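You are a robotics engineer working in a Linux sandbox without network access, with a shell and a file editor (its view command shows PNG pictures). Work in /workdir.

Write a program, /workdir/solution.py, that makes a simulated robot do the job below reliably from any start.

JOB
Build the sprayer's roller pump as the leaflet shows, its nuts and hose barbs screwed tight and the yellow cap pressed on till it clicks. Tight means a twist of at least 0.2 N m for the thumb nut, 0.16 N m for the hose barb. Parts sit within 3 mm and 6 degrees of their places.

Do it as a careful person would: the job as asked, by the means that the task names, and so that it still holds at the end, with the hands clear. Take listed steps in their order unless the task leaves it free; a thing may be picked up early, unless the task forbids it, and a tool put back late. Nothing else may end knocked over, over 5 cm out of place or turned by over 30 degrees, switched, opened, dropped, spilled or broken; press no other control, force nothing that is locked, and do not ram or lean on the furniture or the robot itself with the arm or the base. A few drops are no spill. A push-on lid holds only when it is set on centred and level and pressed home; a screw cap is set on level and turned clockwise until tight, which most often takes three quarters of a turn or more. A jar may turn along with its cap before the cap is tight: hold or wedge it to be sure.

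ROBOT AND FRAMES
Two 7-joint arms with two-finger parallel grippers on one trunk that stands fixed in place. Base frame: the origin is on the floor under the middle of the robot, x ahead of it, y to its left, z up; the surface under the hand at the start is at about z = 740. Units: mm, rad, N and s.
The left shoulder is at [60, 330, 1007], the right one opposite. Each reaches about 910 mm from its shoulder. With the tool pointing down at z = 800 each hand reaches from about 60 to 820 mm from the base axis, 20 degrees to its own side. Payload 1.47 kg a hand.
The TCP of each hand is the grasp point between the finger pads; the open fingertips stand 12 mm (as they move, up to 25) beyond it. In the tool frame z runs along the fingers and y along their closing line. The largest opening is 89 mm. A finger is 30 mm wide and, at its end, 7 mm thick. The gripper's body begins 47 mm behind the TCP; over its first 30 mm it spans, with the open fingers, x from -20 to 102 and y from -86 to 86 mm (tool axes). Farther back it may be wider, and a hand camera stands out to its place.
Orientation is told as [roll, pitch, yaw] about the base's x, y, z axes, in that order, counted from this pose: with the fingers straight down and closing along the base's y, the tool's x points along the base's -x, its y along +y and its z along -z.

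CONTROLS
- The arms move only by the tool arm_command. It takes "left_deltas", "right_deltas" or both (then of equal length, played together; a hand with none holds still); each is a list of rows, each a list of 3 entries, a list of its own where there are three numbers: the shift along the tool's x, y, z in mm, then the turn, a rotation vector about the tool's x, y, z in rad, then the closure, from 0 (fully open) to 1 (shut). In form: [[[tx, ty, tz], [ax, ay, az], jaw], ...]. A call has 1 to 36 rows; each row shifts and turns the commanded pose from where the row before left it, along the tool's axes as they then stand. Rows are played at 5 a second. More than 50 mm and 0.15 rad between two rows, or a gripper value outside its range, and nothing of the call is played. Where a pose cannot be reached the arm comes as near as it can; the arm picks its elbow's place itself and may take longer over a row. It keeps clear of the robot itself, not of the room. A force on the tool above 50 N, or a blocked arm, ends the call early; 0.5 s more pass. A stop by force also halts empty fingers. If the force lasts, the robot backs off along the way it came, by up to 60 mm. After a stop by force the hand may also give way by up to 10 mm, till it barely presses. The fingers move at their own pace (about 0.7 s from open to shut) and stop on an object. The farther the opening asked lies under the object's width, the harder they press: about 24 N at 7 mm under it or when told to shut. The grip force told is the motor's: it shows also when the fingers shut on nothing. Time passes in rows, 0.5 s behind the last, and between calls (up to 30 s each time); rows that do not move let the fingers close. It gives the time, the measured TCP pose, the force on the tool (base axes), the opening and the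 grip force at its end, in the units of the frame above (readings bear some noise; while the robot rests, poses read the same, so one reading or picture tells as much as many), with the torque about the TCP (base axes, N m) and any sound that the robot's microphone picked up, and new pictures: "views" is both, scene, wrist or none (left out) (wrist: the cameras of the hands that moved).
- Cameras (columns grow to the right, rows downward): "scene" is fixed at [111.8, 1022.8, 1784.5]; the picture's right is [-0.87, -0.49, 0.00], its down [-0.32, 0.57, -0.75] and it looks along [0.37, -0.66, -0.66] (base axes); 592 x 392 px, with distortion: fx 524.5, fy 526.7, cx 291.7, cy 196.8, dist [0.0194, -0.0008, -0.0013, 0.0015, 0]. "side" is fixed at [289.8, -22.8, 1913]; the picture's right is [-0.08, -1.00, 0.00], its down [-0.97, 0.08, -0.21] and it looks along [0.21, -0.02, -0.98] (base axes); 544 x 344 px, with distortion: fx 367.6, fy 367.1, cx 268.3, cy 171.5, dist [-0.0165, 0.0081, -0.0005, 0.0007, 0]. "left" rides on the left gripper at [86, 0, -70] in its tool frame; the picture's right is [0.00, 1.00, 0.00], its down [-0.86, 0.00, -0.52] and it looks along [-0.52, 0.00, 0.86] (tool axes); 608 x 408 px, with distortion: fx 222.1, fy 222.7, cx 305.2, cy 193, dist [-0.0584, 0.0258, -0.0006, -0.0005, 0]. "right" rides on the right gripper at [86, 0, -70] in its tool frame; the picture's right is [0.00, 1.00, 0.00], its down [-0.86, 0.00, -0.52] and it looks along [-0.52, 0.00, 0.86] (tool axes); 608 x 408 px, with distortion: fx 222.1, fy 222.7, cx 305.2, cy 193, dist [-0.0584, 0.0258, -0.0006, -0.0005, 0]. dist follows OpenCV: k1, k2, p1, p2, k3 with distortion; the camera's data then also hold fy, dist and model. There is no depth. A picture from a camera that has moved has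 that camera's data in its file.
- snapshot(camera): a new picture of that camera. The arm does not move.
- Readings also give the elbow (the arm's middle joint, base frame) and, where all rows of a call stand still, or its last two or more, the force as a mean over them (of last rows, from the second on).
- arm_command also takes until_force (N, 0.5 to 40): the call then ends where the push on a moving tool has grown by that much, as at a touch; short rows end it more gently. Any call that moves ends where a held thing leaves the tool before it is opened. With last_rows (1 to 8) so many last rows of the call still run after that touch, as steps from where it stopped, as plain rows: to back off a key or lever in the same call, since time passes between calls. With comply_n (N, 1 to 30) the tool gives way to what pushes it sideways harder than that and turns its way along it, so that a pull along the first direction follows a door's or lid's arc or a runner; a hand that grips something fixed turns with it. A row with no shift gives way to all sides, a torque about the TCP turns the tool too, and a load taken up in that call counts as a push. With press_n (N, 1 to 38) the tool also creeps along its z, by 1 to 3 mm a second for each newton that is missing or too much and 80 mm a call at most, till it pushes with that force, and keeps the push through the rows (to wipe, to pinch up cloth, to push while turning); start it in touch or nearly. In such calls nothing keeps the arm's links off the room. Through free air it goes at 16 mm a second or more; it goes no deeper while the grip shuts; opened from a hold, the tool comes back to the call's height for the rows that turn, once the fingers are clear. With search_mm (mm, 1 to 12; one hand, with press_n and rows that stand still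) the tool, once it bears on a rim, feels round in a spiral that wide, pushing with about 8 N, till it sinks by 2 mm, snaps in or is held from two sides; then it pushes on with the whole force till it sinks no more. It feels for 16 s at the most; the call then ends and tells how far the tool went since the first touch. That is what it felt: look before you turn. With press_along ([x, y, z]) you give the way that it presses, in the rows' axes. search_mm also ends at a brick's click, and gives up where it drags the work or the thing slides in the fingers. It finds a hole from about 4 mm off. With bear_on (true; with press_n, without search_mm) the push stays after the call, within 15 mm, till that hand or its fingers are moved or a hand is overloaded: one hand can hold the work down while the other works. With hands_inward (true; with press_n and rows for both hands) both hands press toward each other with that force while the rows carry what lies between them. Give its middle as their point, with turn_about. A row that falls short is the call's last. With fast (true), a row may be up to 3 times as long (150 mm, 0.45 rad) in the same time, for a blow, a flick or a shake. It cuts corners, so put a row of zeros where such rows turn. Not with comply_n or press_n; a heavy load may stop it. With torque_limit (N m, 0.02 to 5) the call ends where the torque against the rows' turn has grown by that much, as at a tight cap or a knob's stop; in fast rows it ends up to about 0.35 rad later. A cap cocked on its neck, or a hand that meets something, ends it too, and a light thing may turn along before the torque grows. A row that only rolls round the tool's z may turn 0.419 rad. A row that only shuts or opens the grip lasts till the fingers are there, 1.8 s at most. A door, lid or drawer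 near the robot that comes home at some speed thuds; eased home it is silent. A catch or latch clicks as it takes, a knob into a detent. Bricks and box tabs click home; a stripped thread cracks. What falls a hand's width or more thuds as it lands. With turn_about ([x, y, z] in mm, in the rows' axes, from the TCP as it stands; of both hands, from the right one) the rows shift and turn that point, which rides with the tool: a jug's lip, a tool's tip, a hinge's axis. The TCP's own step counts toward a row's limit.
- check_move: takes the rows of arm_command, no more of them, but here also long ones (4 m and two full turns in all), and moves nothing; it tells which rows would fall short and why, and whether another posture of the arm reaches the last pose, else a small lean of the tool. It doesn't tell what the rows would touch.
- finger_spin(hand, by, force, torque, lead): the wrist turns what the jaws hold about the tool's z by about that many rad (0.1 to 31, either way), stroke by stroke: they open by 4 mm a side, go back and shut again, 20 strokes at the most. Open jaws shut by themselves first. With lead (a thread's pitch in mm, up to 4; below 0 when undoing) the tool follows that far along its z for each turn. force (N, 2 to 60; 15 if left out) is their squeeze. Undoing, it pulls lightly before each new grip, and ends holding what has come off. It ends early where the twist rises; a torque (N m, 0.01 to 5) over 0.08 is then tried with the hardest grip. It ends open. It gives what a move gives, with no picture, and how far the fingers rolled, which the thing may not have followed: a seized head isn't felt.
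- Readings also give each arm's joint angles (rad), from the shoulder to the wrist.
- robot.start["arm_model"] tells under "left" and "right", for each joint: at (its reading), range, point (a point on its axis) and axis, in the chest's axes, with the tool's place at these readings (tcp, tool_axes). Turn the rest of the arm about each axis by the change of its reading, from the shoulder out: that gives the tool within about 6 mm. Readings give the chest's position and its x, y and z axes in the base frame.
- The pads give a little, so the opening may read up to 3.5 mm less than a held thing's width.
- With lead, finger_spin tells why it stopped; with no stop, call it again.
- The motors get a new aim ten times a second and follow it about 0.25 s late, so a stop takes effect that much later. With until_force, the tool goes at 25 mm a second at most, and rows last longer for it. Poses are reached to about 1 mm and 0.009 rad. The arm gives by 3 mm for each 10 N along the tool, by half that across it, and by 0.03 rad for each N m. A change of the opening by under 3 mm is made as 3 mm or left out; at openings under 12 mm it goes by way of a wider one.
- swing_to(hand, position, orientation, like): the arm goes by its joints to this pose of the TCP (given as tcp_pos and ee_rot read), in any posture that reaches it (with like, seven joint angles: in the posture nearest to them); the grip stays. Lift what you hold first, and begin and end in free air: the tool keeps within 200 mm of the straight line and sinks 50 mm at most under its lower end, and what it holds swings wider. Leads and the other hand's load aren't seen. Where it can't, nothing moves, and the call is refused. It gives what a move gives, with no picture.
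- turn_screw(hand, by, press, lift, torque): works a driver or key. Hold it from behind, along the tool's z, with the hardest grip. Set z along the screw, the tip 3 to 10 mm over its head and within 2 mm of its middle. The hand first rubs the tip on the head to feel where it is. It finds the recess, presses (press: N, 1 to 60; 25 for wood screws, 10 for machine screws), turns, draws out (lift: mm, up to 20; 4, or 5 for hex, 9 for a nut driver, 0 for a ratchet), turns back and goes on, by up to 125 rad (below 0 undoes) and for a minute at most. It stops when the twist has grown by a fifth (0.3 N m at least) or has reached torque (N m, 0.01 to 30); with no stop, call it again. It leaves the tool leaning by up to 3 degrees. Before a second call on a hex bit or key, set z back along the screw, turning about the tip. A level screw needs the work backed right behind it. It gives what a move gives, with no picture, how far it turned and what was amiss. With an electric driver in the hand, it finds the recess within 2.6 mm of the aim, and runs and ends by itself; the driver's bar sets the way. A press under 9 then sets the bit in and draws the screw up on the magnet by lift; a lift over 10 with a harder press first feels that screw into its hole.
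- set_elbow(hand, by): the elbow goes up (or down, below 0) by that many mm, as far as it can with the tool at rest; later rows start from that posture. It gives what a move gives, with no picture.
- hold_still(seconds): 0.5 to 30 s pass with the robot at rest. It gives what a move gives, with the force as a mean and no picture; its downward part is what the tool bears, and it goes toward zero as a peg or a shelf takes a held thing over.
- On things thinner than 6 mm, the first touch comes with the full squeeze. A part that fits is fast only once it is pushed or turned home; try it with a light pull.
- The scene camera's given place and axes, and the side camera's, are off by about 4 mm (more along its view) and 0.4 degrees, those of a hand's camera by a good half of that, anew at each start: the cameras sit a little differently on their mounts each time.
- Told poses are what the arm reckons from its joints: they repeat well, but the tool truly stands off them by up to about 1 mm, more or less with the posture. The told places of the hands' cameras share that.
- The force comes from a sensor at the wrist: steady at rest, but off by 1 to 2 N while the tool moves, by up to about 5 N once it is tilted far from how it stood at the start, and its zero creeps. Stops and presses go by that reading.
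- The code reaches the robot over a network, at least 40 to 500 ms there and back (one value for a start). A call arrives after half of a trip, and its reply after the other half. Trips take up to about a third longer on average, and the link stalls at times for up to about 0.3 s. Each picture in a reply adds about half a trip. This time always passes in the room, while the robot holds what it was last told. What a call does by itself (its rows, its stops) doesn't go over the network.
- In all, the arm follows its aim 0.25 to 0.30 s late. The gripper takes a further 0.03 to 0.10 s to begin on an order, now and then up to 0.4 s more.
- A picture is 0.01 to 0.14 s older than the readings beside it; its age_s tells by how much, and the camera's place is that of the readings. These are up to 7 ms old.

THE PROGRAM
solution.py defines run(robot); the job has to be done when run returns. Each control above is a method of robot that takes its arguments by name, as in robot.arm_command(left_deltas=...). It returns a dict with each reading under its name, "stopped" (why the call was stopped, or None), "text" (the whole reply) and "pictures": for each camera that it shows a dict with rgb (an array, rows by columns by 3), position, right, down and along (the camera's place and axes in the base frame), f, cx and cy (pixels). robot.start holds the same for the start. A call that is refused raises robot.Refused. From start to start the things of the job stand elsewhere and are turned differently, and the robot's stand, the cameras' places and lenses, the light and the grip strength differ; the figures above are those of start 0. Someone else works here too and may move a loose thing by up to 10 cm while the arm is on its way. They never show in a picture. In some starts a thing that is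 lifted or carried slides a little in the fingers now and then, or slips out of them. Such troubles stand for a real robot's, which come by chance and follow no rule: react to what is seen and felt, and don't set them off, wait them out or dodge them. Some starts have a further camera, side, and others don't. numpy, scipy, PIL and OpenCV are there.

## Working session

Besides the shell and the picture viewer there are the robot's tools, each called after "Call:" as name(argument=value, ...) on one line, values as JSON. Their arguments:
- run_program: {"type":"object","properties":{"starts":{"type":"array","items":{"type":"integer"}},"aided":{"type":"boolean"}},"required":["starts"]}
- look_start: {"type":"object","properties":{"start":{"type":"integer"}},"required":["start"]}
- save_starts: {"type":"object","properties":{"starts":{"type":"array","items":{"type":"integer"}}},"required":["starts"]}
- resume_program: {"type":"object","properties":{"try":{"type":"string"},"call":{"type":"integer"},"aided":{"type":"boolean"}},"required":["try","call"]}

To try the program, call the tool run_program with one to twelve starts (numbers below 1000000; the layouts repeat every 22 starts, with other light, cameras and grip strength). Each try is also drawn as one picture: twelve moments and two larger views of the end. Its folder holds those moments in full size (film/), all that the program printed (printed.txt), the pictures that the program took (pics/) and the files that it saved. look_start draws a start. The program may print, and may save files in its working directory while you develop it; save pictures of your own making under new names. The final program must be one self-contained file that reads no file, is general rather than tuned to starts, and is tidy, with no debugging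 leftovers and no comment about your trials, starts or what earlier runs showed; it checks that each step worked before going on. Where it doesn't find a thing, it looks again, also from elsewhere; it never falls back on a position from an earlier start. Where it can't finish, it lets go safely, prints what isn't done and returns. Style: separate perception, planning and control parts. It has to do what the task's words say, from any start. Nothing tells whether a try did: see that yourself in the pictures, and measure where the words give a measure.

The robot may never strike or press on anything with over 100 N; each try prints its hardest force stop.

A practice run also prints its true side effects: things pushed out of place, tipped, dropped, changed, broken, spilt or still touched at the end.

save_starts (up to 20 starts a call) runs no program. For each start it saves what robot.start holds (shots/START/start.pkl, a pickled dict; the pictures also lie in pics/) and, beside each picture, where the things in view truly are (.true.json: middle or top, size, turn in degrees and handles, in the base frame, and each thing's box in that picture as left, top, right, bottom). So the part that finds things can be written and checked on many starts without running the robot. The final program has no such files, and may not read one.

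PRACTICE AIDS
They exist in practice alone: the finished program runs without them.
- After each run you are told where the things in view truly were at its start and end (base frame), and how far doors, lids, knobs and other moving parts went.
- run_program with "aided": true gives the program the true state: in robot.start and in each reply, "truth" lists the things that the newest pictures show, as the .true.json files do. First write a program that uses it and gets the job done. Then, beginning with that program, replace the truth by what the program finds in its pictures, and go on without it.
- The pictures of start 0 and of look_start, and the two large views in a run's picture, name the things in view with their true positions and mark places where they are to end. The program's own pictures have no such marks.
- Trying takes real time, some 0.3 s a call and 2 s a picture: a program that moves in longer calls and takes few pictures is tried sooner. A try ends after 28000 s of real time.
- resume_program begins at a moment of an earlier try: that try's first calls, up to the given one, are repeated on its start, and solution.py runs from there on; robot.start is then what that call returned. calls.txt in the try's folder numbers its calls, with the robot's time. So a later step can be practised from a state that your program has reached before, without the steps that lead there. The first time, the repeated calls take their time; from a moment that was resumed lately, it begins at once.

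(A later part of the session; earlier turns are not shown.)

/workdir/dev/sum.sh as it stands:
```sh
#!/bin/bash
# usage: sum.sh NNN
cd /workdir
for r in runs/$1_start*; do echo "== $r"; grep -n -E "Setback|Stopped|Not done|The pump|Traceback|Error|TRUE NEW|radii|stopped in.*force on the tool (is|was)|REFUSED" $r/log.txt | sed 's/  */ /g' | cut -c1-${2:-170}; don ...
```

```bash
cd /workdir && dev/sum.sh 025 | cut -c1-220 | head -150; wc -l src/*
```

```text
== runs/025_start23
72: # TRUE NEW 81 pump roller [624.0, 122.0, 792.0] 0
102: # TRUE NEW 105 pump roller [601.0, 134.0, 792.0] 0
131: # TRUE NEW 128 pump roller [577.0, 123.0, 792.0] 0
160: # TRUE NEW 151 pump roller [568.0, 100.0, 792.0] 0
189: # TRUE NEW 174 pump roller [577.0, 77.0, 792.0] 0
218: # TRUE NEW 197 pump roller [601.0, 67.0, 792.0] 0
247: # TRUE NEW 220 pump roller [624.0, 76.0, 792.0] 0
293: # TRUE NEW 258 pump roller [634.0, 100.0, 792.0] 0
312: # radii [32.7, 32.6, 34.5, 33.1, 33.0, 33.5, 33.4, 33.5] rotor(600.6,99.9,752.5 y0.7) -90.0 [33.0, 31.8, 34.0, 33.2, 33.0, 33.2, 33.0, 33.2]
341: # TRUE NEW 290 end plate [601.0, 99.0, 827.0] 0
412: # TRUE NEW 355 thumb nut [641.0, 141.0, 834.0] 0
486: # TRUE NEW 424 thumb nut [559.0, 141.0, 834.0] 0
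502:Setback: the fingers missed the thumb nut.
507: # TRUE NEW 440 thumb nut [697.0, -209.0, 751.0] 0
595: # TRUE NEW 542 thumb nut [559.0, 59.0, 834.0] 0
683: # TRUE NEW 623 thumb nut [641.0, 59.0, 834.0] 0
741: # TRUE NEW 671 pump bearing [600.0, 100.0, 836.0] 0
761:687 REFUSED swing_to was refused: it found no way there; nothing moved {'hand': 'right', 'position': [674.786491422498, -224.84609544509954, 908.4910384509146], 'orie
762:Setback: swing_to was refused: it found no way there; nothing moved.
922:The pump is built.
== runs/025_start24
74: # TRUE NEW 83 pump roller [634.0, 100.0, 792.0] 0
104: # TRUE NEW 107 pump roller [623.0, 122.0, 792.0] 0
134: # TRUE NEW 131 pump roller [577.0, 124.0, 792.0] 0
164: # TRUE NEW 155 pump roller [567.0, 100.0, 792.0] 0
208: # TRUE NEW 191 pump roller [577.0, 77.0, 792.0] 0
252: # TRUE NEW 227 pump roller [601.0, 67.0, 792.0] 0
298: # TRUE NEW 265 pump roller [624.0, 77.0, 792.0] 0
344: # TRUE NEW 303 pump roller [601.0, 134.0, 792.0] 0
363: # radii [33.3, 31.8, 34.1, 33.3, 33.6, 33.1, 33.3, 32.9] rotor(600.3,101.0,752.5 y-0.0) -90.0 [34.0, 31.8, 34.0, 33.2, 33.0, 32.5, 33.0, 33.2]
392: # TRUE NEW 335 end plate [600.0, 100.0, 827.0] 0
475: # TRUE NEW 412 thumb nut [641.0, 141.0, 834.0] 0
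557: # TRUE NEW 489 thumb nut [559.0, 141.0, 834.0] 0
632: # TRUE NEW 559 thumb nut [559.0, 59.0, 834.0] 0
729: # TRUE NEW 649 thumb nut [641.0, 59.0, 834.0] 0
787: # TRUE NEW 697 pump bearing [600.0, 100.0, 836.0] 0
806:Setback: the fingers missed the hose barb.
1022:The pump is built.
== runs/025_start25
38:Setback: the rotor has shifted in the fingers.
48: # TRUE NEW 61 slotted rotor [435.0, 391.0, 796.0] 0
50:Setback: the rotor is not where it was.
97: # TRUE NEW 122 slotted rotor [600.0, 50.0, 808.0] 0
124: # TRUE NEW 143 pump roller [624.0, 27.0, 792.0] 0
153: # TRUE NEW 166 pump roller [633.0, 50.0, 792.0] 0
183: # TRUE NEW 190 pump roller [624.0, 74.0, 792.0] 0
213: # TRUE NEW 214 pump roller [601.0, 83.0, 792.0] 0
243: # TRUE NEW 238 pump roller [577.0, 74.0, 792.0] 0
273: # TRUE NEW 262 pump roller [567.0, 50.0, 792.0] 0
319: # TRUE NEW 300 pump roller [577.0, 25.0, 792.0] 0
363: # TRUE NEW 336 pump roller [601.0, 15.0, 792.0] 0
382: # radii [32.4, 33.6, 33.4, 34.1, 33.6, 34.1, 34.5, 33.1] rotor(600.4,49.4,752.5 y-2.1) 90.0 [33.0, 33.9, 33.0, 33.2, 33.0, 34.0, 35.0, 33.2]
412: # TRUE NEW 369 end plate [601.0, 50.0, 827.0] 0
491: # TRUE NEW 442 thumb nut [641.0, 91.0, 834.0] 0
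573: # TRUE NEW 519 thumb nut [559.0, 91.0, 834.0] 0
655: # TRUE NEW 596 thumb nut [559.0, 9.0, 834.0] 0
757: # TRUE NEW 693 thumb nut [641.0, 9.0, 834.0] 0
806:Setback: the fingers missed the bearing.
812: # TRUE NEW 738 pump bearing [597.0, 278.0, 745.0] 0
857: # TRUE NEW 797 pump bearing [601.0, 50.0, 836.0] 0
1043:The pump is built.
== runs/025_start26
73: # TRUE NEW 82 pump roller [674.0, 23.0, 792.0] 0
103: # TRUE NEW 106 pump roller [650.0, 32.0, 792.0] 0
132: # TRUE NEW 129 pump roller [626.0, 23.0, 792.0] 0
161: # TRUE NEW 152 pump roller [617.0, -1.0, 792.0] 0
190: # TRUE NEW 175 pump roller [626.0, -26.0, 792.0] 0
219: # TRUE NEW 198 pump roller [651.0, -35.0, 792.0] 0
248: # TRUE NEW 221 pump roller [674.0, -23.0, 792.0] 0
278: # TRUE NEW 245 pump roller [683.0, -1.0, 792.0] 0
297: # radii [33.1, 33.2, 33.1, 33.5, 33.3, 34.9, 33.7, 32.8] rotor(650.4,-0.7,752.7 y0.8) 1.0 [33.0, 33.9, 33.0, 33.9, 33.0, 34.7, 34.0, 32.6]
327: # TRUE NEW 278 end plate [651.0, -1.0, 827.0] 0
400: # TRUE NEW 345 thumb nut [691.0, 41.0, 834.0] 0
416:Setback: the fingers missed the thumb nut.
421: # TRUE NEW 361 thumb nut [667.0, -450.0, 751.0] 0
456:Setback: the right arm did not get there: stopped (right hand): the held thing left the tool; the commanded pose is now the measured one.
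461: # TRUE NEW 415 thumb nut [709.0, -270.0, 752.0] 66
551: # TRUE NEW 519 thumb nut [609.0, 41.0, 834.0] 0
638: # TRUE NEW 599 thumb nut [609.0, -41.0, 834.0] 0
1018:Not done: thumb nut 4, seal 1, bearing 1, hose barb 1, hose barb 2, cap 1
== runs/025_start27
60: # TRUE NEW 72 slotted rotor [600.0, 100.0, 808.0] 0
89: # TRUE NEW 95 pump roller [624.0, 76.0, 792.0] 0
118: # TRUE NEW 118 pump roller [634.0, 100.0, 792.0] 0
147: # TRUE NEW 141 pump roller [625.0, 123.0, 792.0] 0
177: # TRUE NEW 165 pump roller [600.0, 132.0, 792.0] 0
207: # TRUE NEW 189 pump roller [577.0, 123.0, 792.0] 0
236: # TRUE NEW 212 pump roller [566.0, 100.0, 792.0] 0
265: # TRUE NEW 235 pump roller [574.0, 75.0, 792.0] 0
309: # TRUE NEW 271 pump roller [601.0, 66.0, 792.0] 0
328: # radii [33.4, 33.7, 32.9, 33.1, 33.6, 35.2, 33.5, 33.6] rotor(600.5,99.8,752.8 y-2.3) 0.0 [34.0, 33.2, 32.0, 32.5, 34.0, 36.1, 34.0, 33.9]
353: # radii [33.3, 33.6, 32.6, 33.0, 33.8, 34.5, 33.6, 33.8] rotor(599.8,99.3,752.6 y2.6) 1.0 [34.0, 33.2, 32.0, 32.5, 34.0, 34.7, 34.0, 33.9]
382: # TRUE NEW 319 end plate [601.0, 100.0, 827.0] 0
459: # TRUE NEW 390 thumb nut [641.0, 141.0, 834.0] 0
541: # TRUE NEW 467 thumb nut [559.0, 141.0, 834.0] 0
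613: # TRUE NEW 534 thumb nut [559.0, 59.0, 834.0] 0
698: # TRUE NEW 612 thumb nut [641.0, 59.0, 834.0] 0
726: # TRUE NEW 635 shaft seal [600.0, 100.0, 841.0] 7
756: # TRUE NEW 659 pump bearing [601.0, 100.0, 836.0] 0
942:The pump is built.
== runs/025_start28
36:Setback: the left arm did not get there: stopped in row 5 (left hand): the held thing left the tool; the commanded pose is now the measured one.
85: # TRUE NEW 114 slotted rotor [600.0, 200.0, 808.0] 0
114: # TRUE NEW 137 pump roller [624.0, 223.0, 792.0] 0
144: # TRUE NEW 161 pump roller [601.0, 233.0, 792.0] 0
174: # TRUE NEW 185 pump roller [575.0, 225.0, 792.0] 0
204: # TRUE NEW 209 pump roller [567.0, 199.0, 792.0] 0
248: # TRUE NEW 245 pump roller [577.0, 176.0, 792.0] 0
293: # TRUE NEW 282 pump roller [601.0, 166.0, 792.0] 0
339: # TRUE NEW 320 pump roller [624.0, 177.0, 792.0] 0
359:Setback: the right arm did not get there: stopped (right hand): the held thing left the tool; the commanded pose is now the measured one.
365: # TRUE NEW 340 pump roller [437.0, -107.0, 750.0] 90
425: # TRUE NEW 412 pump roller [632.0, 200.0, 792.0] 180
444: # radii [32.1, 32.9, 33.4, 35.6, 33.7, 33.6, 33.8, 32.7] rotor(600.7,199.7,752.7 y-1.9) -180.0 [31.0, 32.5, 33.0, 36.1, 34.0, 33.9, 34.0, 32.5]
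468: # radii [32.0, 33.0, 33.5, 32.5, 33.7, 33.7, 33.8, 32.7] rotor(600.4,199.5,752.6 y1.4) -180.0 [32.0, 32.5, 33.0, 32.5, 34.0, 33.9, 34.0, 32.5]
497: # TRUE NEW 459 end plate [601.0, 199.0, 827.0] 0
516:Setback: the left arm did not get there: stopped in row 3 (left hand): the held thing left the tool; the commanded pose is now the measured one.
717:Setback: the right arm did not get there: stopped (right hand): the held thing left the tool; the commanded pose is now the measured one.
720:Setback: the right arm did not get there: it fell short.
848:Setback: there is no way to fetch the thumb nut.
884:Setback: the fingers missed the thumb nut.
889: # TRUE NEW 895 thumb nut [718.0, 27.0, 751.0] 180
968:Setback: the fingers missed the thumb nut.
1027:Setback: the fingers missed the thumb nut.
1063:Setback: the fingers missed the thumb nut.
1099:Setback: the fingers missed the thumb nut.
1149:Not done: thumb nut 4, seal 1, bearing 1, hose barb 1, hose barb 2, cap 1
   16 src/00_head.py
  270 src/10_geom.py
  138 src/12_parts.py
  108 src/14_kinds.py
  384 src/20_view.py
   80 src/25_world.py
  458 src/30_plan.py
  167 src/40_control.py
  140 src/45_hands.py
  294 src/50_job.py
 2055 total
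```

```bash
cd /workdir && cat src/00_head* src/10_geom* src/12_parts* src/14_kinds*
```

```text
"""Builds the roller pump of the leaflet with a two-armed robot.

The file has four parts: geometry (poses and the shapes of the parts), perception, planning and control.
The job itself, step by step as in the leaflet, stands at the end.
Lengths are in mm, angles in rad, forces in N; poses are 4x4 matrices in the base frame.
"""
import functools
import itertools
from dataclasses import dataclass, replace

import cv2
import numpy as np
from scipy import ndimage
from scipy.linalg import block_diag
from scipy.spatial.transform import Rotation

# ======================================================================================================================
# Geometry
# ======================================================================================================================

X, Y, Z = np.eye(3)
TABLE = 740.0
SKIN = 0.25
TOOL_DOWN = np.diag([-1.0, 1.0, -1.0])


def norm(v):
    return np.sqrt(np.square(v).sum(axis=-1))


def unit(v):
    v = np.asarray(v, float)
    return v / np.maximum(norm(v), 1e-9)[..., None]


def wrap(angle, period=2 * np.pi):
    return (angle + period / 2) % period - period / 2


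def turn(vector):
    return cv2.Rodrigues(np.asarray(vector, float))[0]


def turn_of(rotation):
    return Rotation.from_matrix(rotation).as_rotvec()


def turn_onto(a, b):
    """The shortest rotation that takes the direction a to b."""
    axis = np.cross(a, b)
    if norm(axis) < 1e-9:
        axis = np.cross(a, X if abs(a[0]) < 0.9 else Y)
    return turn(unit(axis) * np.arctan2(norm(np.cross(a, b)), np.dot(a, b)))


def heading(angle):
    return np.array([np.cos(angle), np.sin(angle), 0.0])


def azimuth(v):
    return float(np.arctan2(v[1], v[0]))


def frame(position=(0, 0, 0), rotation=None):
    pose = np.eye(4)
    pose[:3, 3] = position
    if rotation is not None:
        pose[:3, :3] = rotation
    return pose


def inverse(pose):
    return frame(-pose[:3, :3].T @ pose[:3, 3], pose[:3, :3].T)


def apply(pose, points):
    return np.asarray(points) @ pose[:3, :3].T + pose[:3, 3]


def shifted(pose, shift):
    return frame(shift) @ pose


def turned(pose, vector, about=None):
    """The pose turned by a rotation vector of the base frame, about its own origin or a given point."""
    about = pose[:3, 3] if about is None else np.asarray(about)
    return frame(about, turn(vector)) @ frame(-about) @ pose


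def offset(start, end):
    """The shift and the turn, in base axes, that take one pose to another."""
    return end[:3, 3] - start[:3, 3], turn_of(end[:3, :3] @ start[:3, :3].T)


def tilt_of(pose):
    return float(np.arccos(np.clip(pose[2, 2], -1, 1)))


def ring(radius, z, count, centre=(0, 0), phase=0.0):
    angles = phase + np.arange(count) * 2 * np.pi / count
    return np.column_stack([centre[0] + radius * np.cos(angles), centre[1] + radius * np.sin(angles),
                            np.full(count, float(z))])


def circle_edge(radius, z, centre=(0, 0)):
    """Points and tangents along a circle."""
    count = int(np.clip(10 * radius ** 0.5, 12, 80))
    return ring(radius, z, count, centre), ring(1, 0, count, phase=np.pi / 2)


def line_edge(a, b):
    """Points and tangents along a straight edge, without its ends."""
    count = int(np.clip(1.6 * norm(b - a) ** 0.5, 2, 20))
    share = (np.arange(count) + 1) / (count + 1)
    return a + np.outer(share, b - a), np.tile(unit(b - a), (count, 1))


def extruded(flat, z, z0, z1):
    """Signed distance to a solid between two heights, from the signed distance to its ground plan."""
    along = np.maximum(z0 - z, z - z1)
    return np.minimum(np.maximum(flat, along), 0) + np.hypot(np.maximum(flat, 0), np.maximum(along, 0))


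def between_planes(starts, ways, normals, offsets):
    """The stretch of each ray that lies within a set of planes, apart from its very start."""
    rates = ways @ normals.T
    rates[rates == 0] = 1e-9
    lengths = (offsets - SKIN - starts @ normals.T) / rates
    return np.where(rates < 0, lengths, 1.5).max(axis=1), np.where(rates > 0, lengths, 1e6).min(axis=1)


def within_circle(starts, ways, centre, radius):
    """The stretch of each ray that lies over a circle of the ground plan; empty if it passes by."""
    starts, ways = starts[:, :2] - centre, ways[:, :2]
    speed = np.sum(ways ** 2, axis=1) + 1e-12
    nearest = -np.sum(starts * ways, axis=1) / speed
    half = np.sqrt(np.maximum(nearest ** 2 - (np.sum(starts ** 2, axis=1) - radius ** 2) / speed, 0))
    return nearest - half, nearest + half


class Tube:
    """A cylinder along z, with a bore that may lie off its axis."""

    def __init__(self, radius, z0, z1, bore=0.0, centre=(0, 0), bore_centre=None, chamfer=0.0, plain=False):
        self.radius, self.z0, self.z1, self.bore, self.chamfer, self.plain = radius, z0, z1, bore, chamfer, plain
        self.centre = np.array(centre, float)
        self.bore_centre = self.centre if bore_centre is None else np.array(bore_centre, float)

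    def distance(self, p):
        flat = np.hypot(p[..., 0] - self.centre[0], p[..., 1] - self.centre[1]) - self.radius
        if self.bore:
            inner = np.hypot(p[..., 0] - self.bore_centre[0], p[..., 1] - self.bore_centre[1])
            flat = np.maximum(flat, self.bore - inner)
        return extruded(flat, p[..., 2], self.z0, self.z1)

    def stretch(self, starts, ways):
        enter, leave = between_planes(starts, ways, np.array([Z, -Z]), np.array([self.z1, -self.z0]))
        near, far = within_circle(starts, ways, self.centre, self.radius - SKIN)
        return np.maximum(np.maximum(enter, near), 1.5), np.minimum(leave, far)

    def blocks(self, starts, ways):
        enter, leave = self.stretch(starts, ways)
        near, far = within_circle(starts, ways, self.bore_centre, self.bore + SKIN) if self.bore else (1e6, 1e6)
        return (enter < leave) & ((enter < near) | (leave > far))

    def corners(self):
        return np.vstack([ring(self.radius, z, 16, self.centre) for z in (self.z0, self.z1)])

    def edges(self, eye):
        found = []
        if self.plain:
            return found
        for z, inward in ((self.z0, 1), (self.z1, -1)):
            points, tangents = circle_edge(self.radius, z, self.centre)
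            if self.chamfer:
                outward = np.cross(tangents, Z)
                end_seen = (eye[2] - z) * inward < 0
                side_seen = np.sum((eye - points) * outward, axis=1) > 0
                sharp = np.where(side_seen, 0.5 if end_seen else 0.6, 0.6)[:, None]
                points = points + self.chamfer * (inward * (1 - sharp) * Z - sharp * outward)
            found.append((points, tangents))
            if self.bore:
                found.append(circle_edge(self.bore, z, self.bore_centre))
        away = eye[:2] - self.centre
        spread = np.arccos(min(1.0, self.radius / max(norm(away), 1e-6)))
        for side in (-1, 1):
            foot = np.append(self.centre, 0) + self.radius * heading(azimuth(away) + side * spread)
            found.append(line_edge(foot + self.z0 * Z, foot + self.z1 * Z))
        return found


class Prism:
    """A convex ground plan (counter-clockwise), drawn out along z."""

    def __init__(self, plan, z0, z1):
        self.plan, self.z0, self.z1 = np.array(plan, float)[:, :2], z0, z1
        sides = unit(np.roll(self.plan, -1, axis=0) - self.plan)
        self.normals = np.column_stack([sides[:, 1], -sides[:, 0]])
        self.offsets = np.sum(self.normals * self.plan, axis=1)

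    def distance(self, p):
        return extruded((p[..., :2] @ self.normals.T - self.offsets).max(-1), p[..., 2], self.z0, self.z1)

    def blocks(self, starts, ways):
        normals = np.vstack([np.pad(self.normals, ((0, 0), (0, 1))), Z, -Z])
        enter, leave = between_planes(starts, ways, normals, np.append(self.offsets, [self.z1, -self.z0]))
        return enter < leave

    def corners(self):
        return np.vstack([np.column_stack([self.plan, np.full(len(self.plan), z)]) for z in (self.z0, self.z1)])

    def edges(self, eye):
        low, high = np.split(self.corners(), 2)
        found = [line_edge(a, b) for a, b in zip(low, high)]
        return found + [line_edge(a, b) for rim in (low, high) for a, b in zip(rim, np.roll(rim, -1, axis=0))]


def box(x0, x1, y0, y1, z0, z1):
    return Prism([(x0, y0), (x1, y0), (x1, y1), (x0, y1)], z0, z1)


class SlottedDrum(Tube):
    """The rotor's body: a cylinder with round-bottomed slots, the first of them along x."""

    def __init__(self, radius, z0, z1, slots, pitch_radius, half_width):
        super().__init__(radius, z0, z1)
        self.slots, self.pitch_radius, self.half_width = slots, pitch_radius, half_width

    def distance(self, p):
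        r = np.hypot(p[..., 0], p[..., 1])
        angle = wrap(np.arctan2(p[..., 1], p[..., 0]), 2 * np.pi / self.slots)
        slot = np.hypot(np.minimum(r * np.cos(angle) - self.pitch_radius, 0), r * np.sin(angle))
        return extruded(np.maximum(r - self.radius, self.half_width - slot), p[..., 2], self.z0, self.z1)

    def blocks(self, starts, ways):
        enter, leave = self.stretch(starts, ways)
        hit = enter < leave
        lengths = np.linspace(enter[hit], leave[hit], 14, axis=1)[:, 1:-1, None]
        hit[hit] = (self.distance(starts[hit, None] + ways[hit, None] * lengths) < -SKIN).any(axis=1)
        return hit

    def edges(self, eye):
        mouth = np.sqrt(self.radius ** 2 - self.half_width ** 2)
        arc = ring(1, 0, 16)[4:13]
        one = []
        for z in (self.z0, self.z1):
            one.append((arc * self.half_width + [self.pitch_radius, 0, z], np.cross(Z, arc)))
            tooth = heading(np.pi / self.slots)
            one.append((np.array([tooth * self.radius + z * Z]), np.array([np.cross(Z, tooth)])))
        for y in (-self.half_width, self.half_width):
            one.append(line_edge(np.array([mouth, y, self.z0]), np.array([mouth, y, self.z1])))
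            one.append(line_edge(np.array([self.pitch_radius, y, self.z1]), np.array([mouth, y, self.z1])))
        points, tangents = (np.vstack(part) for part in zip(*one))
        turns = [turn(Z * 2 * np.pi * k / self.slots) for k in range(self.slots)]
        return [(points @ r.T, tangents @ r.T) for r in turns]


class Shape:
    """A rigid thing in its own frame: solids, holes drilled into them from above, and circles that show as edges."""

    def __init__(self, solids, marks=(), holes=()):
        self.solids, self.holes = solids, holes
        self.marks = list(marks) + [circle_edge(hole.radius, hole.z1, hole.centre) for hole in holes]
        self.corners = np.vstack([solid.corners() for solid in solids])
        self.middle = (self.corners.min(0) + self.corners.max(0)) / 2
        self.reach = float(norm(self.corners - self.middle).max())

    def distance(self, points):
        distance = np.min([solid.distance(points) for solid in self.solids], axis=0)
        for hole in self.holes:
            inner = np.minimum(hole.radius - norm(points[..., :2] - hole.centre), points[..., 2] - hole.z0)
            distance = np.maximum(distance, inner)
        return distance

    def edges(self, eye):
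        parts = [edge for solid in self.solids for edge in solid.edges(eye)] + self.marks
        return tuple(np.vstack(part) for part in zip(*parts))

    def hides(self, points, eye):
        """Which points (in the shape's frame) lie behind or in this shape, seen from the eye."""
        ways = unit(eye - points)
        ahead = np.maximum(np.sum((self.middle - points) * ways, axis=1), 0)
        near = norm(points + ways * ahead[:, None] - self.middle) < self.reach
        if near.any():
            near[near] = np.any([solid.blocks(points[near], ways[near]) for solid in self.solids], axis=0)
        return near
# The pump body stands on the table; x points away from the side that bears the lettering.
BASE_TOP, FLOOR, FACE, STUD_TOP, PORT_TOP = 8.0, 30.6, 75.5, 98.4, 56.1
BORE_RADIUS, BORE_CENTRE = 44.6, (-2.0, 0.0)
STUDS = ring(58.0, 0, 4, phase=np.pi / 4)
PORTS = np.array([[0, 100.0, 0], [0, -100.0, 0]])
SLOTS, SLOT_RADIUS = 8, 32.8
STUB, PLATE_THICKNESS, POCKET_FLOOR, BOSS_TOP = 18.0, 8.0, 7.6, 24.0
THREAD_LENGTH = 11.5

BODY = Shape(
    [box(-78.3, 78.3, -133.3, 133.3, 0, BASE_TOP),
     Tube(67.6, BASE_TOP, FACE, BORE_RADIUS, bore_centre=BORE_CENTRE),
     Tube(60, BASE_TOP, FLOOR, 7.7, plain=True)]
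    + [Tube(3.8, FACE, STUD_TOP, centre=stud[:2]) for stud in STUDS]
    + [Tube(18.5, BASE_TOP, PORT_TOP, 10.3, centre=port[:2]) for port in PORTS]
    + [Tube(14, BASE_TOP, 42, centre=port[:2] * share, plain=True) for port in PORTS for share in (0.75, 1)]
    + [Tube(7, BASE_TOP, 13, centre=(x, y), plain=True) for x in (-66, 66) for y in (-121, 121)],
    [circle_edge(7.7, FLOOR), circle_edge(48.8, FACE), circle_edge(51.2, FACE)])
RACK = Shape([box(-47.5, 47.5, -89.5, 89.5, 0, 15)],
             holes=[Tube(10.1, 4, 15, centre=(25 * i, 22 * j)) for i in (-1, 1) for j in (-3, -1, 1, 3)])
BLOCK = Shape([box(-42.5, 42.5, -42.5, 42.5, 0, 24.3)], holes=[Tube(8.3, 2, 24.3)])

# The leaflet is a tent. Its shape is drawn out along its foot edge; LEAFLET_STANDING sets it on that edge.
LEAFLET_WIDTH = 431.0
LEAFLET = Shape([Prism([(0, 0), (197, 0), (98.5, 292)], -LEAFLET_WIDTH / 2, LEAFLET_WIDTH / 2)])
LEAFLET_STANDING = frame(rotation=turn(X * np.pi / 2))


def fingertip(width):
    """How far the fingertips stand beyond the TCP: they swing on parallel links."""
    return np.sqrt(54.7 ** 2 - (width / 2 - 9.4) ** 2) - 29.6


# The gripper's solids are drawn out along the tool's x; GRIPPER_IN_TOOL takes them to the tool frame.
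GRIPPER_IN_TOOL = frame(rotation=np.column_stack([Y, Z, X]))
CAMERA_IN_TOOL = np.array([86.0, 0.0, -70.0])


@functools.lru_cache(maxsize=None)
def gripper(width):
    """The gripper at an opening in whole mm. The first four solids are the fingers."""
    half, tip = width / 2, fingertip(width)
    pads = [box(*sorted(side * (half + y) for y in (0, thick)), tip - back, tip - front, -15.3, 15.3)
            for thick, front, back in ((7, 0, 12), (13.5, 12, 50)) for side in (-1, 1)]
    link = np.array([(half + 14, tip - 42), (half + 3, tip - 50), (45, -92), (66 + half / 2, tip - 80)])
    links = [Prism(link, -12, 12), Prism(link[::-1] * [-1, 1], -12, 12)]
    body = [box(-55, 55, -85, -47, -24, 30), box(-52, 52, -150, -85, -37, 38), box(-19, 19, -123, -84, -59, -37)]
    camera = [box(-15, 15, -102, -63, 78, 113), box(-8, 8, -130, -85, 38, 78)]
    return Shape(pads + links + body + camera)


@functools.lru_cache(maxsize=None)
def gripper_skin(width):
    """Points on the fingers, and on the rest of the gripper, in the tool frame."""
    skins = []
    for index, solid in enumerate(gripper(width).solids):
        c = solid.corners()
        spacing = 5 if index < 4 else 9
        counts = [int(np.ceil(norm(c[k] - c[0]) / spacing)) + 1 for k in (1, 3, 4)]
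        grid = np.stack(np.meshgrid(*[np.linspace(0, 1, n) for n in counts]), -1).reshape(-1, 3)
        u, v, w = grid[((grid == 0) | (grid == 1)).any(axis=1)].T[..., None]
        flat = (1 - v) * ((1 - u) * c[0] + u * c[1]) + v * ((1 - u) * c[3] + u * c[2])
        skins.append(apply(GRIPPER_IN_TOOL, flat + w * (c[4] - c[0])))
    return np.vstack(skins[:4]), np.vstack(skins[4:])


class Kinematics:
    """An arm's joints. Postures are sought with the elbow straight up, the third joint at zero."""

    FREE = [0, 1, 3, 4, 5, 6]
    LEAST_BEND = 0.6

    def __init__(self, model, chest):
        self.home = np.array(model['at'])
        self.limits = np.array(model['range'])
        self.points = apply(chest, model['point'])
        self.axes = unit(model['axis']) @ chest[:3, :3].T
        self.tool = chest @ frame(model['tcp'], Rotation.from_matrix(np.transpose(model['tool_axes'])).as_matrix())
        self.shoulder = self.points[0]

    def forward(self, angles):
        """Tool poses, joint points and joint axes for rows of joint angles."""
        count = len(angles)
        chain = np.tile(np.eye(4), (count, 1, 1))
        points, axes = np.zeros((count, 7, 3)), np.zeros((count, 7, 3))
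        for i, (point, axis) in enumerate(zip(self.points, self.axes)):
            points[:, i] = chain[:, :3, :3] @ point + chain[:, :3, 3]
            axes[:, i] = chain[:, :3, :3] @ axis
            link = np.tile(np.eye(4), (count, 1, 1))
            link[:, :3, :3] = Rotation.from_rotvec(np.outer(angles[:, i] - self.home[i], axis)).as_matrix()
            link[:, :3, 3] = point - link[:, :3, :3] @ point
            chain = chain @ link
        return chain @ self.tool, points, axes

    def solve(self, poses):
        """Joint angles for tool poses, and which of them are well within the arm's reach."""
        poses = np.asarray(poses).reshape(-1, 4, 4)
        out = poses[:, :3, 3] - 200 * poses[:, :3, 2] - self.shoulder
        bearing = np.arctan2(out[:, 1], out[:, 0])
        angles = np.tile([0, 0.3, 0, 1.8, 0, 1.0, 0], (len(poses), 1))
        angles[:, 0] = bearing * np.sign(self.axes[0, 2])
        tools, _, axes = self.forward(angles)
        across = np.cross(tools[:, :3, 1], poses[:, :3, 1])
        angles[:, 6] = np.arctan2(np.sum(across * axes[:, 6], 1), np.sum(tools[:, :3, 1] * poses[:, :3, 1], 1))
        for _ in range(25):
            tools, points, axes = self.forward(angles)
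            spin = Rotation.from_matrix(poses[:, :3, :3] @ tools[:, :3, :3].transpose(0, 2, 1)).as_rotvec()
            error = np.hstack([(poses[:, :3, 3] - tools[:, :3, 3]) / 300, spin])
            if norm(error).max() < 1e-3:
                break
            lever = np.cross(axes, tools[:, None, :3, 3] - points) / 300
            effect = np.concatenate([lever, axes], axis=2)[:, self.FREE]
            step = np.linalg.solve(effect @ effect.transpose(0, 2, 1) + 5e-4 * np.eye(6), effect @ error[..., None])
            angles[:, self.FREE] += step[..., 0] / np.maximum(1, abs(step).max(axis=1) / 0.4)
        angles[:, 6] = wrap(angles[:, 6])
        within = ((angles > self.limits[:, 0] + 0.15) & (angles < self.limits[:, 1] - 0.15)).all(axis=1)
        return angles, within & (norm(error) < 4e-3) & (angles[:, 3] > self.LEAST_BEND) & (angles[:, 5] > -0.4)

    def reaches(self, pose):
        return bool(self.solve(pose)[1].all())

    def within_reach(self, pose):
        """The pose, moved toward or away from the shoulder as far as it takes for the arm to reach it."""
        inward = unit((self.shoulder - pose[:3, 3]) * [1, 1, 0])
        steps = sorted(range(-100, 400, 10), key=abs)
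        poses = [pose] if self.reaches(pose) else [shifted(pose, step * inward) for step in steps]
        return poses[int(self.solve(poses)[1].argmax())]

    def balls(self, angles):
        """Centres of balls, 50 mm in radius, that cover wrist and forearm."""
        tools, points, axes = self.forward(np.atleast_2d(angles))
        elbow, wrist = points[:, 3], points[:, 5]
        neck = [tools[:, :3, 3] - back * tools[:, :3, 2] for back in (175, 210, 245)]
        forearm = [wrist + share * (elbow - wrist) + side * 45 * axes[:, 5]
                   for share in (0, 0.2, 0.4, 0.7) for side in (-1, 1)]
        return np.stack(neck + forearm + [(neck[2] + wrist) / 2], axis=1)




class Kind:
    """A kind of thing: its shape and colour, and the tilts at which it can rest on a level top.

    period is the turn about its axis after which it looks the same, 0 for a round thing.
    levels are the heights at which other things can rest on it.
    spots are (colour, points, weight): the points show in that colour, or do not if the weight is below 0.
    """

    def __init__(self, name, count, shape, colour, tilts=(0,), period=0.0, levels=(), two_ended=False):
        self.name, self.count, self.shape, self.colour = name, count, shape, colour
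        self.tilts, self.period, self.levels, self.two_ended = np.radians(tilts), period, levels, two_ended
        self.height = float(shape.corners[:, 2].max())
        self.spots = self.skin_spots()
        self.skin = np.vstack([np.linspace(*np.split(solid.corners(), 2), 9).reshape(-1, 3) for solid in shape.solids])

    def rests(self):
        """Lists of rotations in which the thing can rest: one for each tilt and, if it leans, each half circle."""
        step = min(0.3, 9 / self.shape.reach)
        spins = np.linspace(0, self.period, int(np.ceil(self.period / step)) or 1, endpoint=False)
        for tilt in self.tilts:
            if tilt % np.pi == 0:
                yield [turn(Z * spin) @ turn(Y * tilt) for spin in spins]
                continue
            for yaws in np.split(np.arange(24) * np.pi / 12, 2)[self.two_ended:]:
                yield [turn(Z * yaw) @ turn(Y * tilt) @ turn(Z * spin)
                       for yaw in yaws for spin in (spins if self.shape.reach > 50 else [0])]

    def skin_spots(self):
        """The thing's colour is to show just under its skin, and not a little way outside it."""
        depth = float(np.clip(self.shape.reach / 20, 1.5, 3))
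        low, high = self.shape.corners.min(0) - 4 * depth, self.shape.corners.max(0) + 4 * depth
        points = np.random.default_rng(0).uniform(low, high, (6000, 3))
        distance = self.shape.distance(points) / depth
        count = int(np.clip(2.5 * self.shape.reach, 50, 150))
        return [(self.colour, points[(distance < -0.7) & (distance > -2)][:count], 1.5),
                (self.colour, points[(distance > 1.5) & (distance < 3) & (points[:, 2] > 0)][:count], -0.6)]


PUMP = Kind('pump body', 1, BODY, 'red', period=np.pi, levels=(BASE_TOP,))
PUMP.spots = [('red', np.vstack([ring(14.5, PORT_TOP, 8, port) for port in PORTS]), 0.5),
              ('pale', ring(59, FACE, 24), 0.5),
              ('table', box(-72, 72, -127, 127, 0, 4).corners(), -0.3),
              ('table', box(-84, 84, -139, 139, 0, 4).corners(), 0.3)]
ROLLER_RACK = Kind('rack', 1, RACK, 'wood', period=np.pi, levels=(4.0, 15.0))
ROTOR_BLOCK = Kind('block', 1, BLOCK, 'wood', period=np.pi / 2, levels=(6.3, 24.3))
ROTOR = Kind('rotor', 1, Shape([SlottedDrum(41.5, STUB, 61.6, SLOTS, SLOT_RADIUS, 10.0), Tube(7.5, 0, 111, chamfer=1.5)]),
             'brown', tilts=(0, 25, 90), period=2 * np.pi / SLOTS)
ROLLER = Kind('roller', SLOTS, Shape([Tube(9.5, 0, 44, chamfer=1.2)]), 'pale', tilts=(0, 90), two_ended=True)
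PLATE = Kind('end plate', 1,
             Shape([Tube(67.5, 0, PLATE_THICKNESS, 17.7), Tube(23.6, PLATE_THICKNESS - 1, BOSS_TOP, 17.7),
                    Tube(20, 0, POCKET_FLOOR, 8.0, plain=True)],
                   [circle_edge(8.0, POCKET_FLOOR)] + [circle_edge(4.6, PLATE_THICKNESS, stud) for stud in STUDS]),
             'pale', period=np.pi / 2)
NUT = Kind('thumb nut', len(STUDS), Shape([Tube(7.8, 0, 11.5, 4.0), Tube(12.7, 11, 23, 4.0)]), 'yellow',
           tilts=(0, 90, 180))
SEAL = Kind('seal', 1, Shape([Tube(17.3, 0, 8, 7.6, chamfer=0.8)]), 'dark', two_ended=True)
BEARING = Kind('bearing', 1,
               Shape([Tube(17.5, 0, 11, 7.6)], [circle_edge(r, z) for r in (10.6, 14.7) for z in (0, 11)]),
               'shiny', two_ended=True)
BARB = Kind('hose barb', len(PORTS),
            Shape([Tube(9.2, 0, 12), Prism(ring(15.4, 0, 6, phase=np.pi / 6), 11.4, 24.6), Tube(9.4, 24, 52)],
                  [circle_edge(6.3, z) for z in (0, 52)]),
            'dark', tilts=(0, 97.4), period=np.pi / 3)
CAP = Kind('cap', 1, Shape([Tube(12.2, 0, 21.5, chamfer=1.2)]), 'yellow', tilts=(0, 90))
NUT.spots.append(('yellow', ring(1, NUT.height, 3), -0.4))
CAP.spots.append(('yellow', ring(1, CAP.height, 3), 0.6))
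ROTOR.spots[0] = ('brown', np.vstack([ring(r, z, SLOTS, phase=np.pi / SLOTS) for r in (18, 28, 38) for z in (22, 58)]), 1.0)
ROTOR.spots.append(('grey', np.vstack([ring(3, z, 3) for z in (85, 97, 108)]), 1.0))
PLATE.spots.append(('pale', STUDS + 0.7 * PLATE_THICKNESS * Z, -0.4))
TENT = Kind('leaflet', 1, LEAFLET, 'pale')
PARTS = (ROTOR, PLATE, ROLLER, NUT, CAP, BEARING, BARB, SEAL)

# Parts that sink in are known by a circle of some colour and radius on their end face.
END_FACES = {ROLLER: ('pale', 3.5), SEAL: ('dark', 12.5), BEARING: ('orange', 12.6)}


class Thing:
    """A thing of some kind at a pose."""

    def __init__(self, kind, pose):
        self.kind, self.pose = kind, pose

    @property
    def middle(self):
        return apply(self.pose, self.kind.shape.middle)

    @property
    def axis(self):
        return self.pose[:3, 2]

    @property
    def corners(self):
        return apply(self.pose, self.kind.shape.corners)

    def rest_at(self, pose):
        """Takes a pose, lowered onto the table; of two like ends, the lower one counts as the base."""
        if self.kind.two_ended and pose[2, 2] < 0:
            pose = pose @ frame(self.kind.height * Z, turn(X * np.pi))
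        self.pose = shifted(pose, (TABLE - apply(pose, self.kind.shape.corners)[:, 2].min()) * Z)

    def distance(self, points):
        return self.kind.shape.distance(apply(inverse(self.pose), points))

    def hides(self, points, eye):
        back = inverse(self.pose)
        return self.kind.shape.hides(apply(back, points), apply(back, eye))
```

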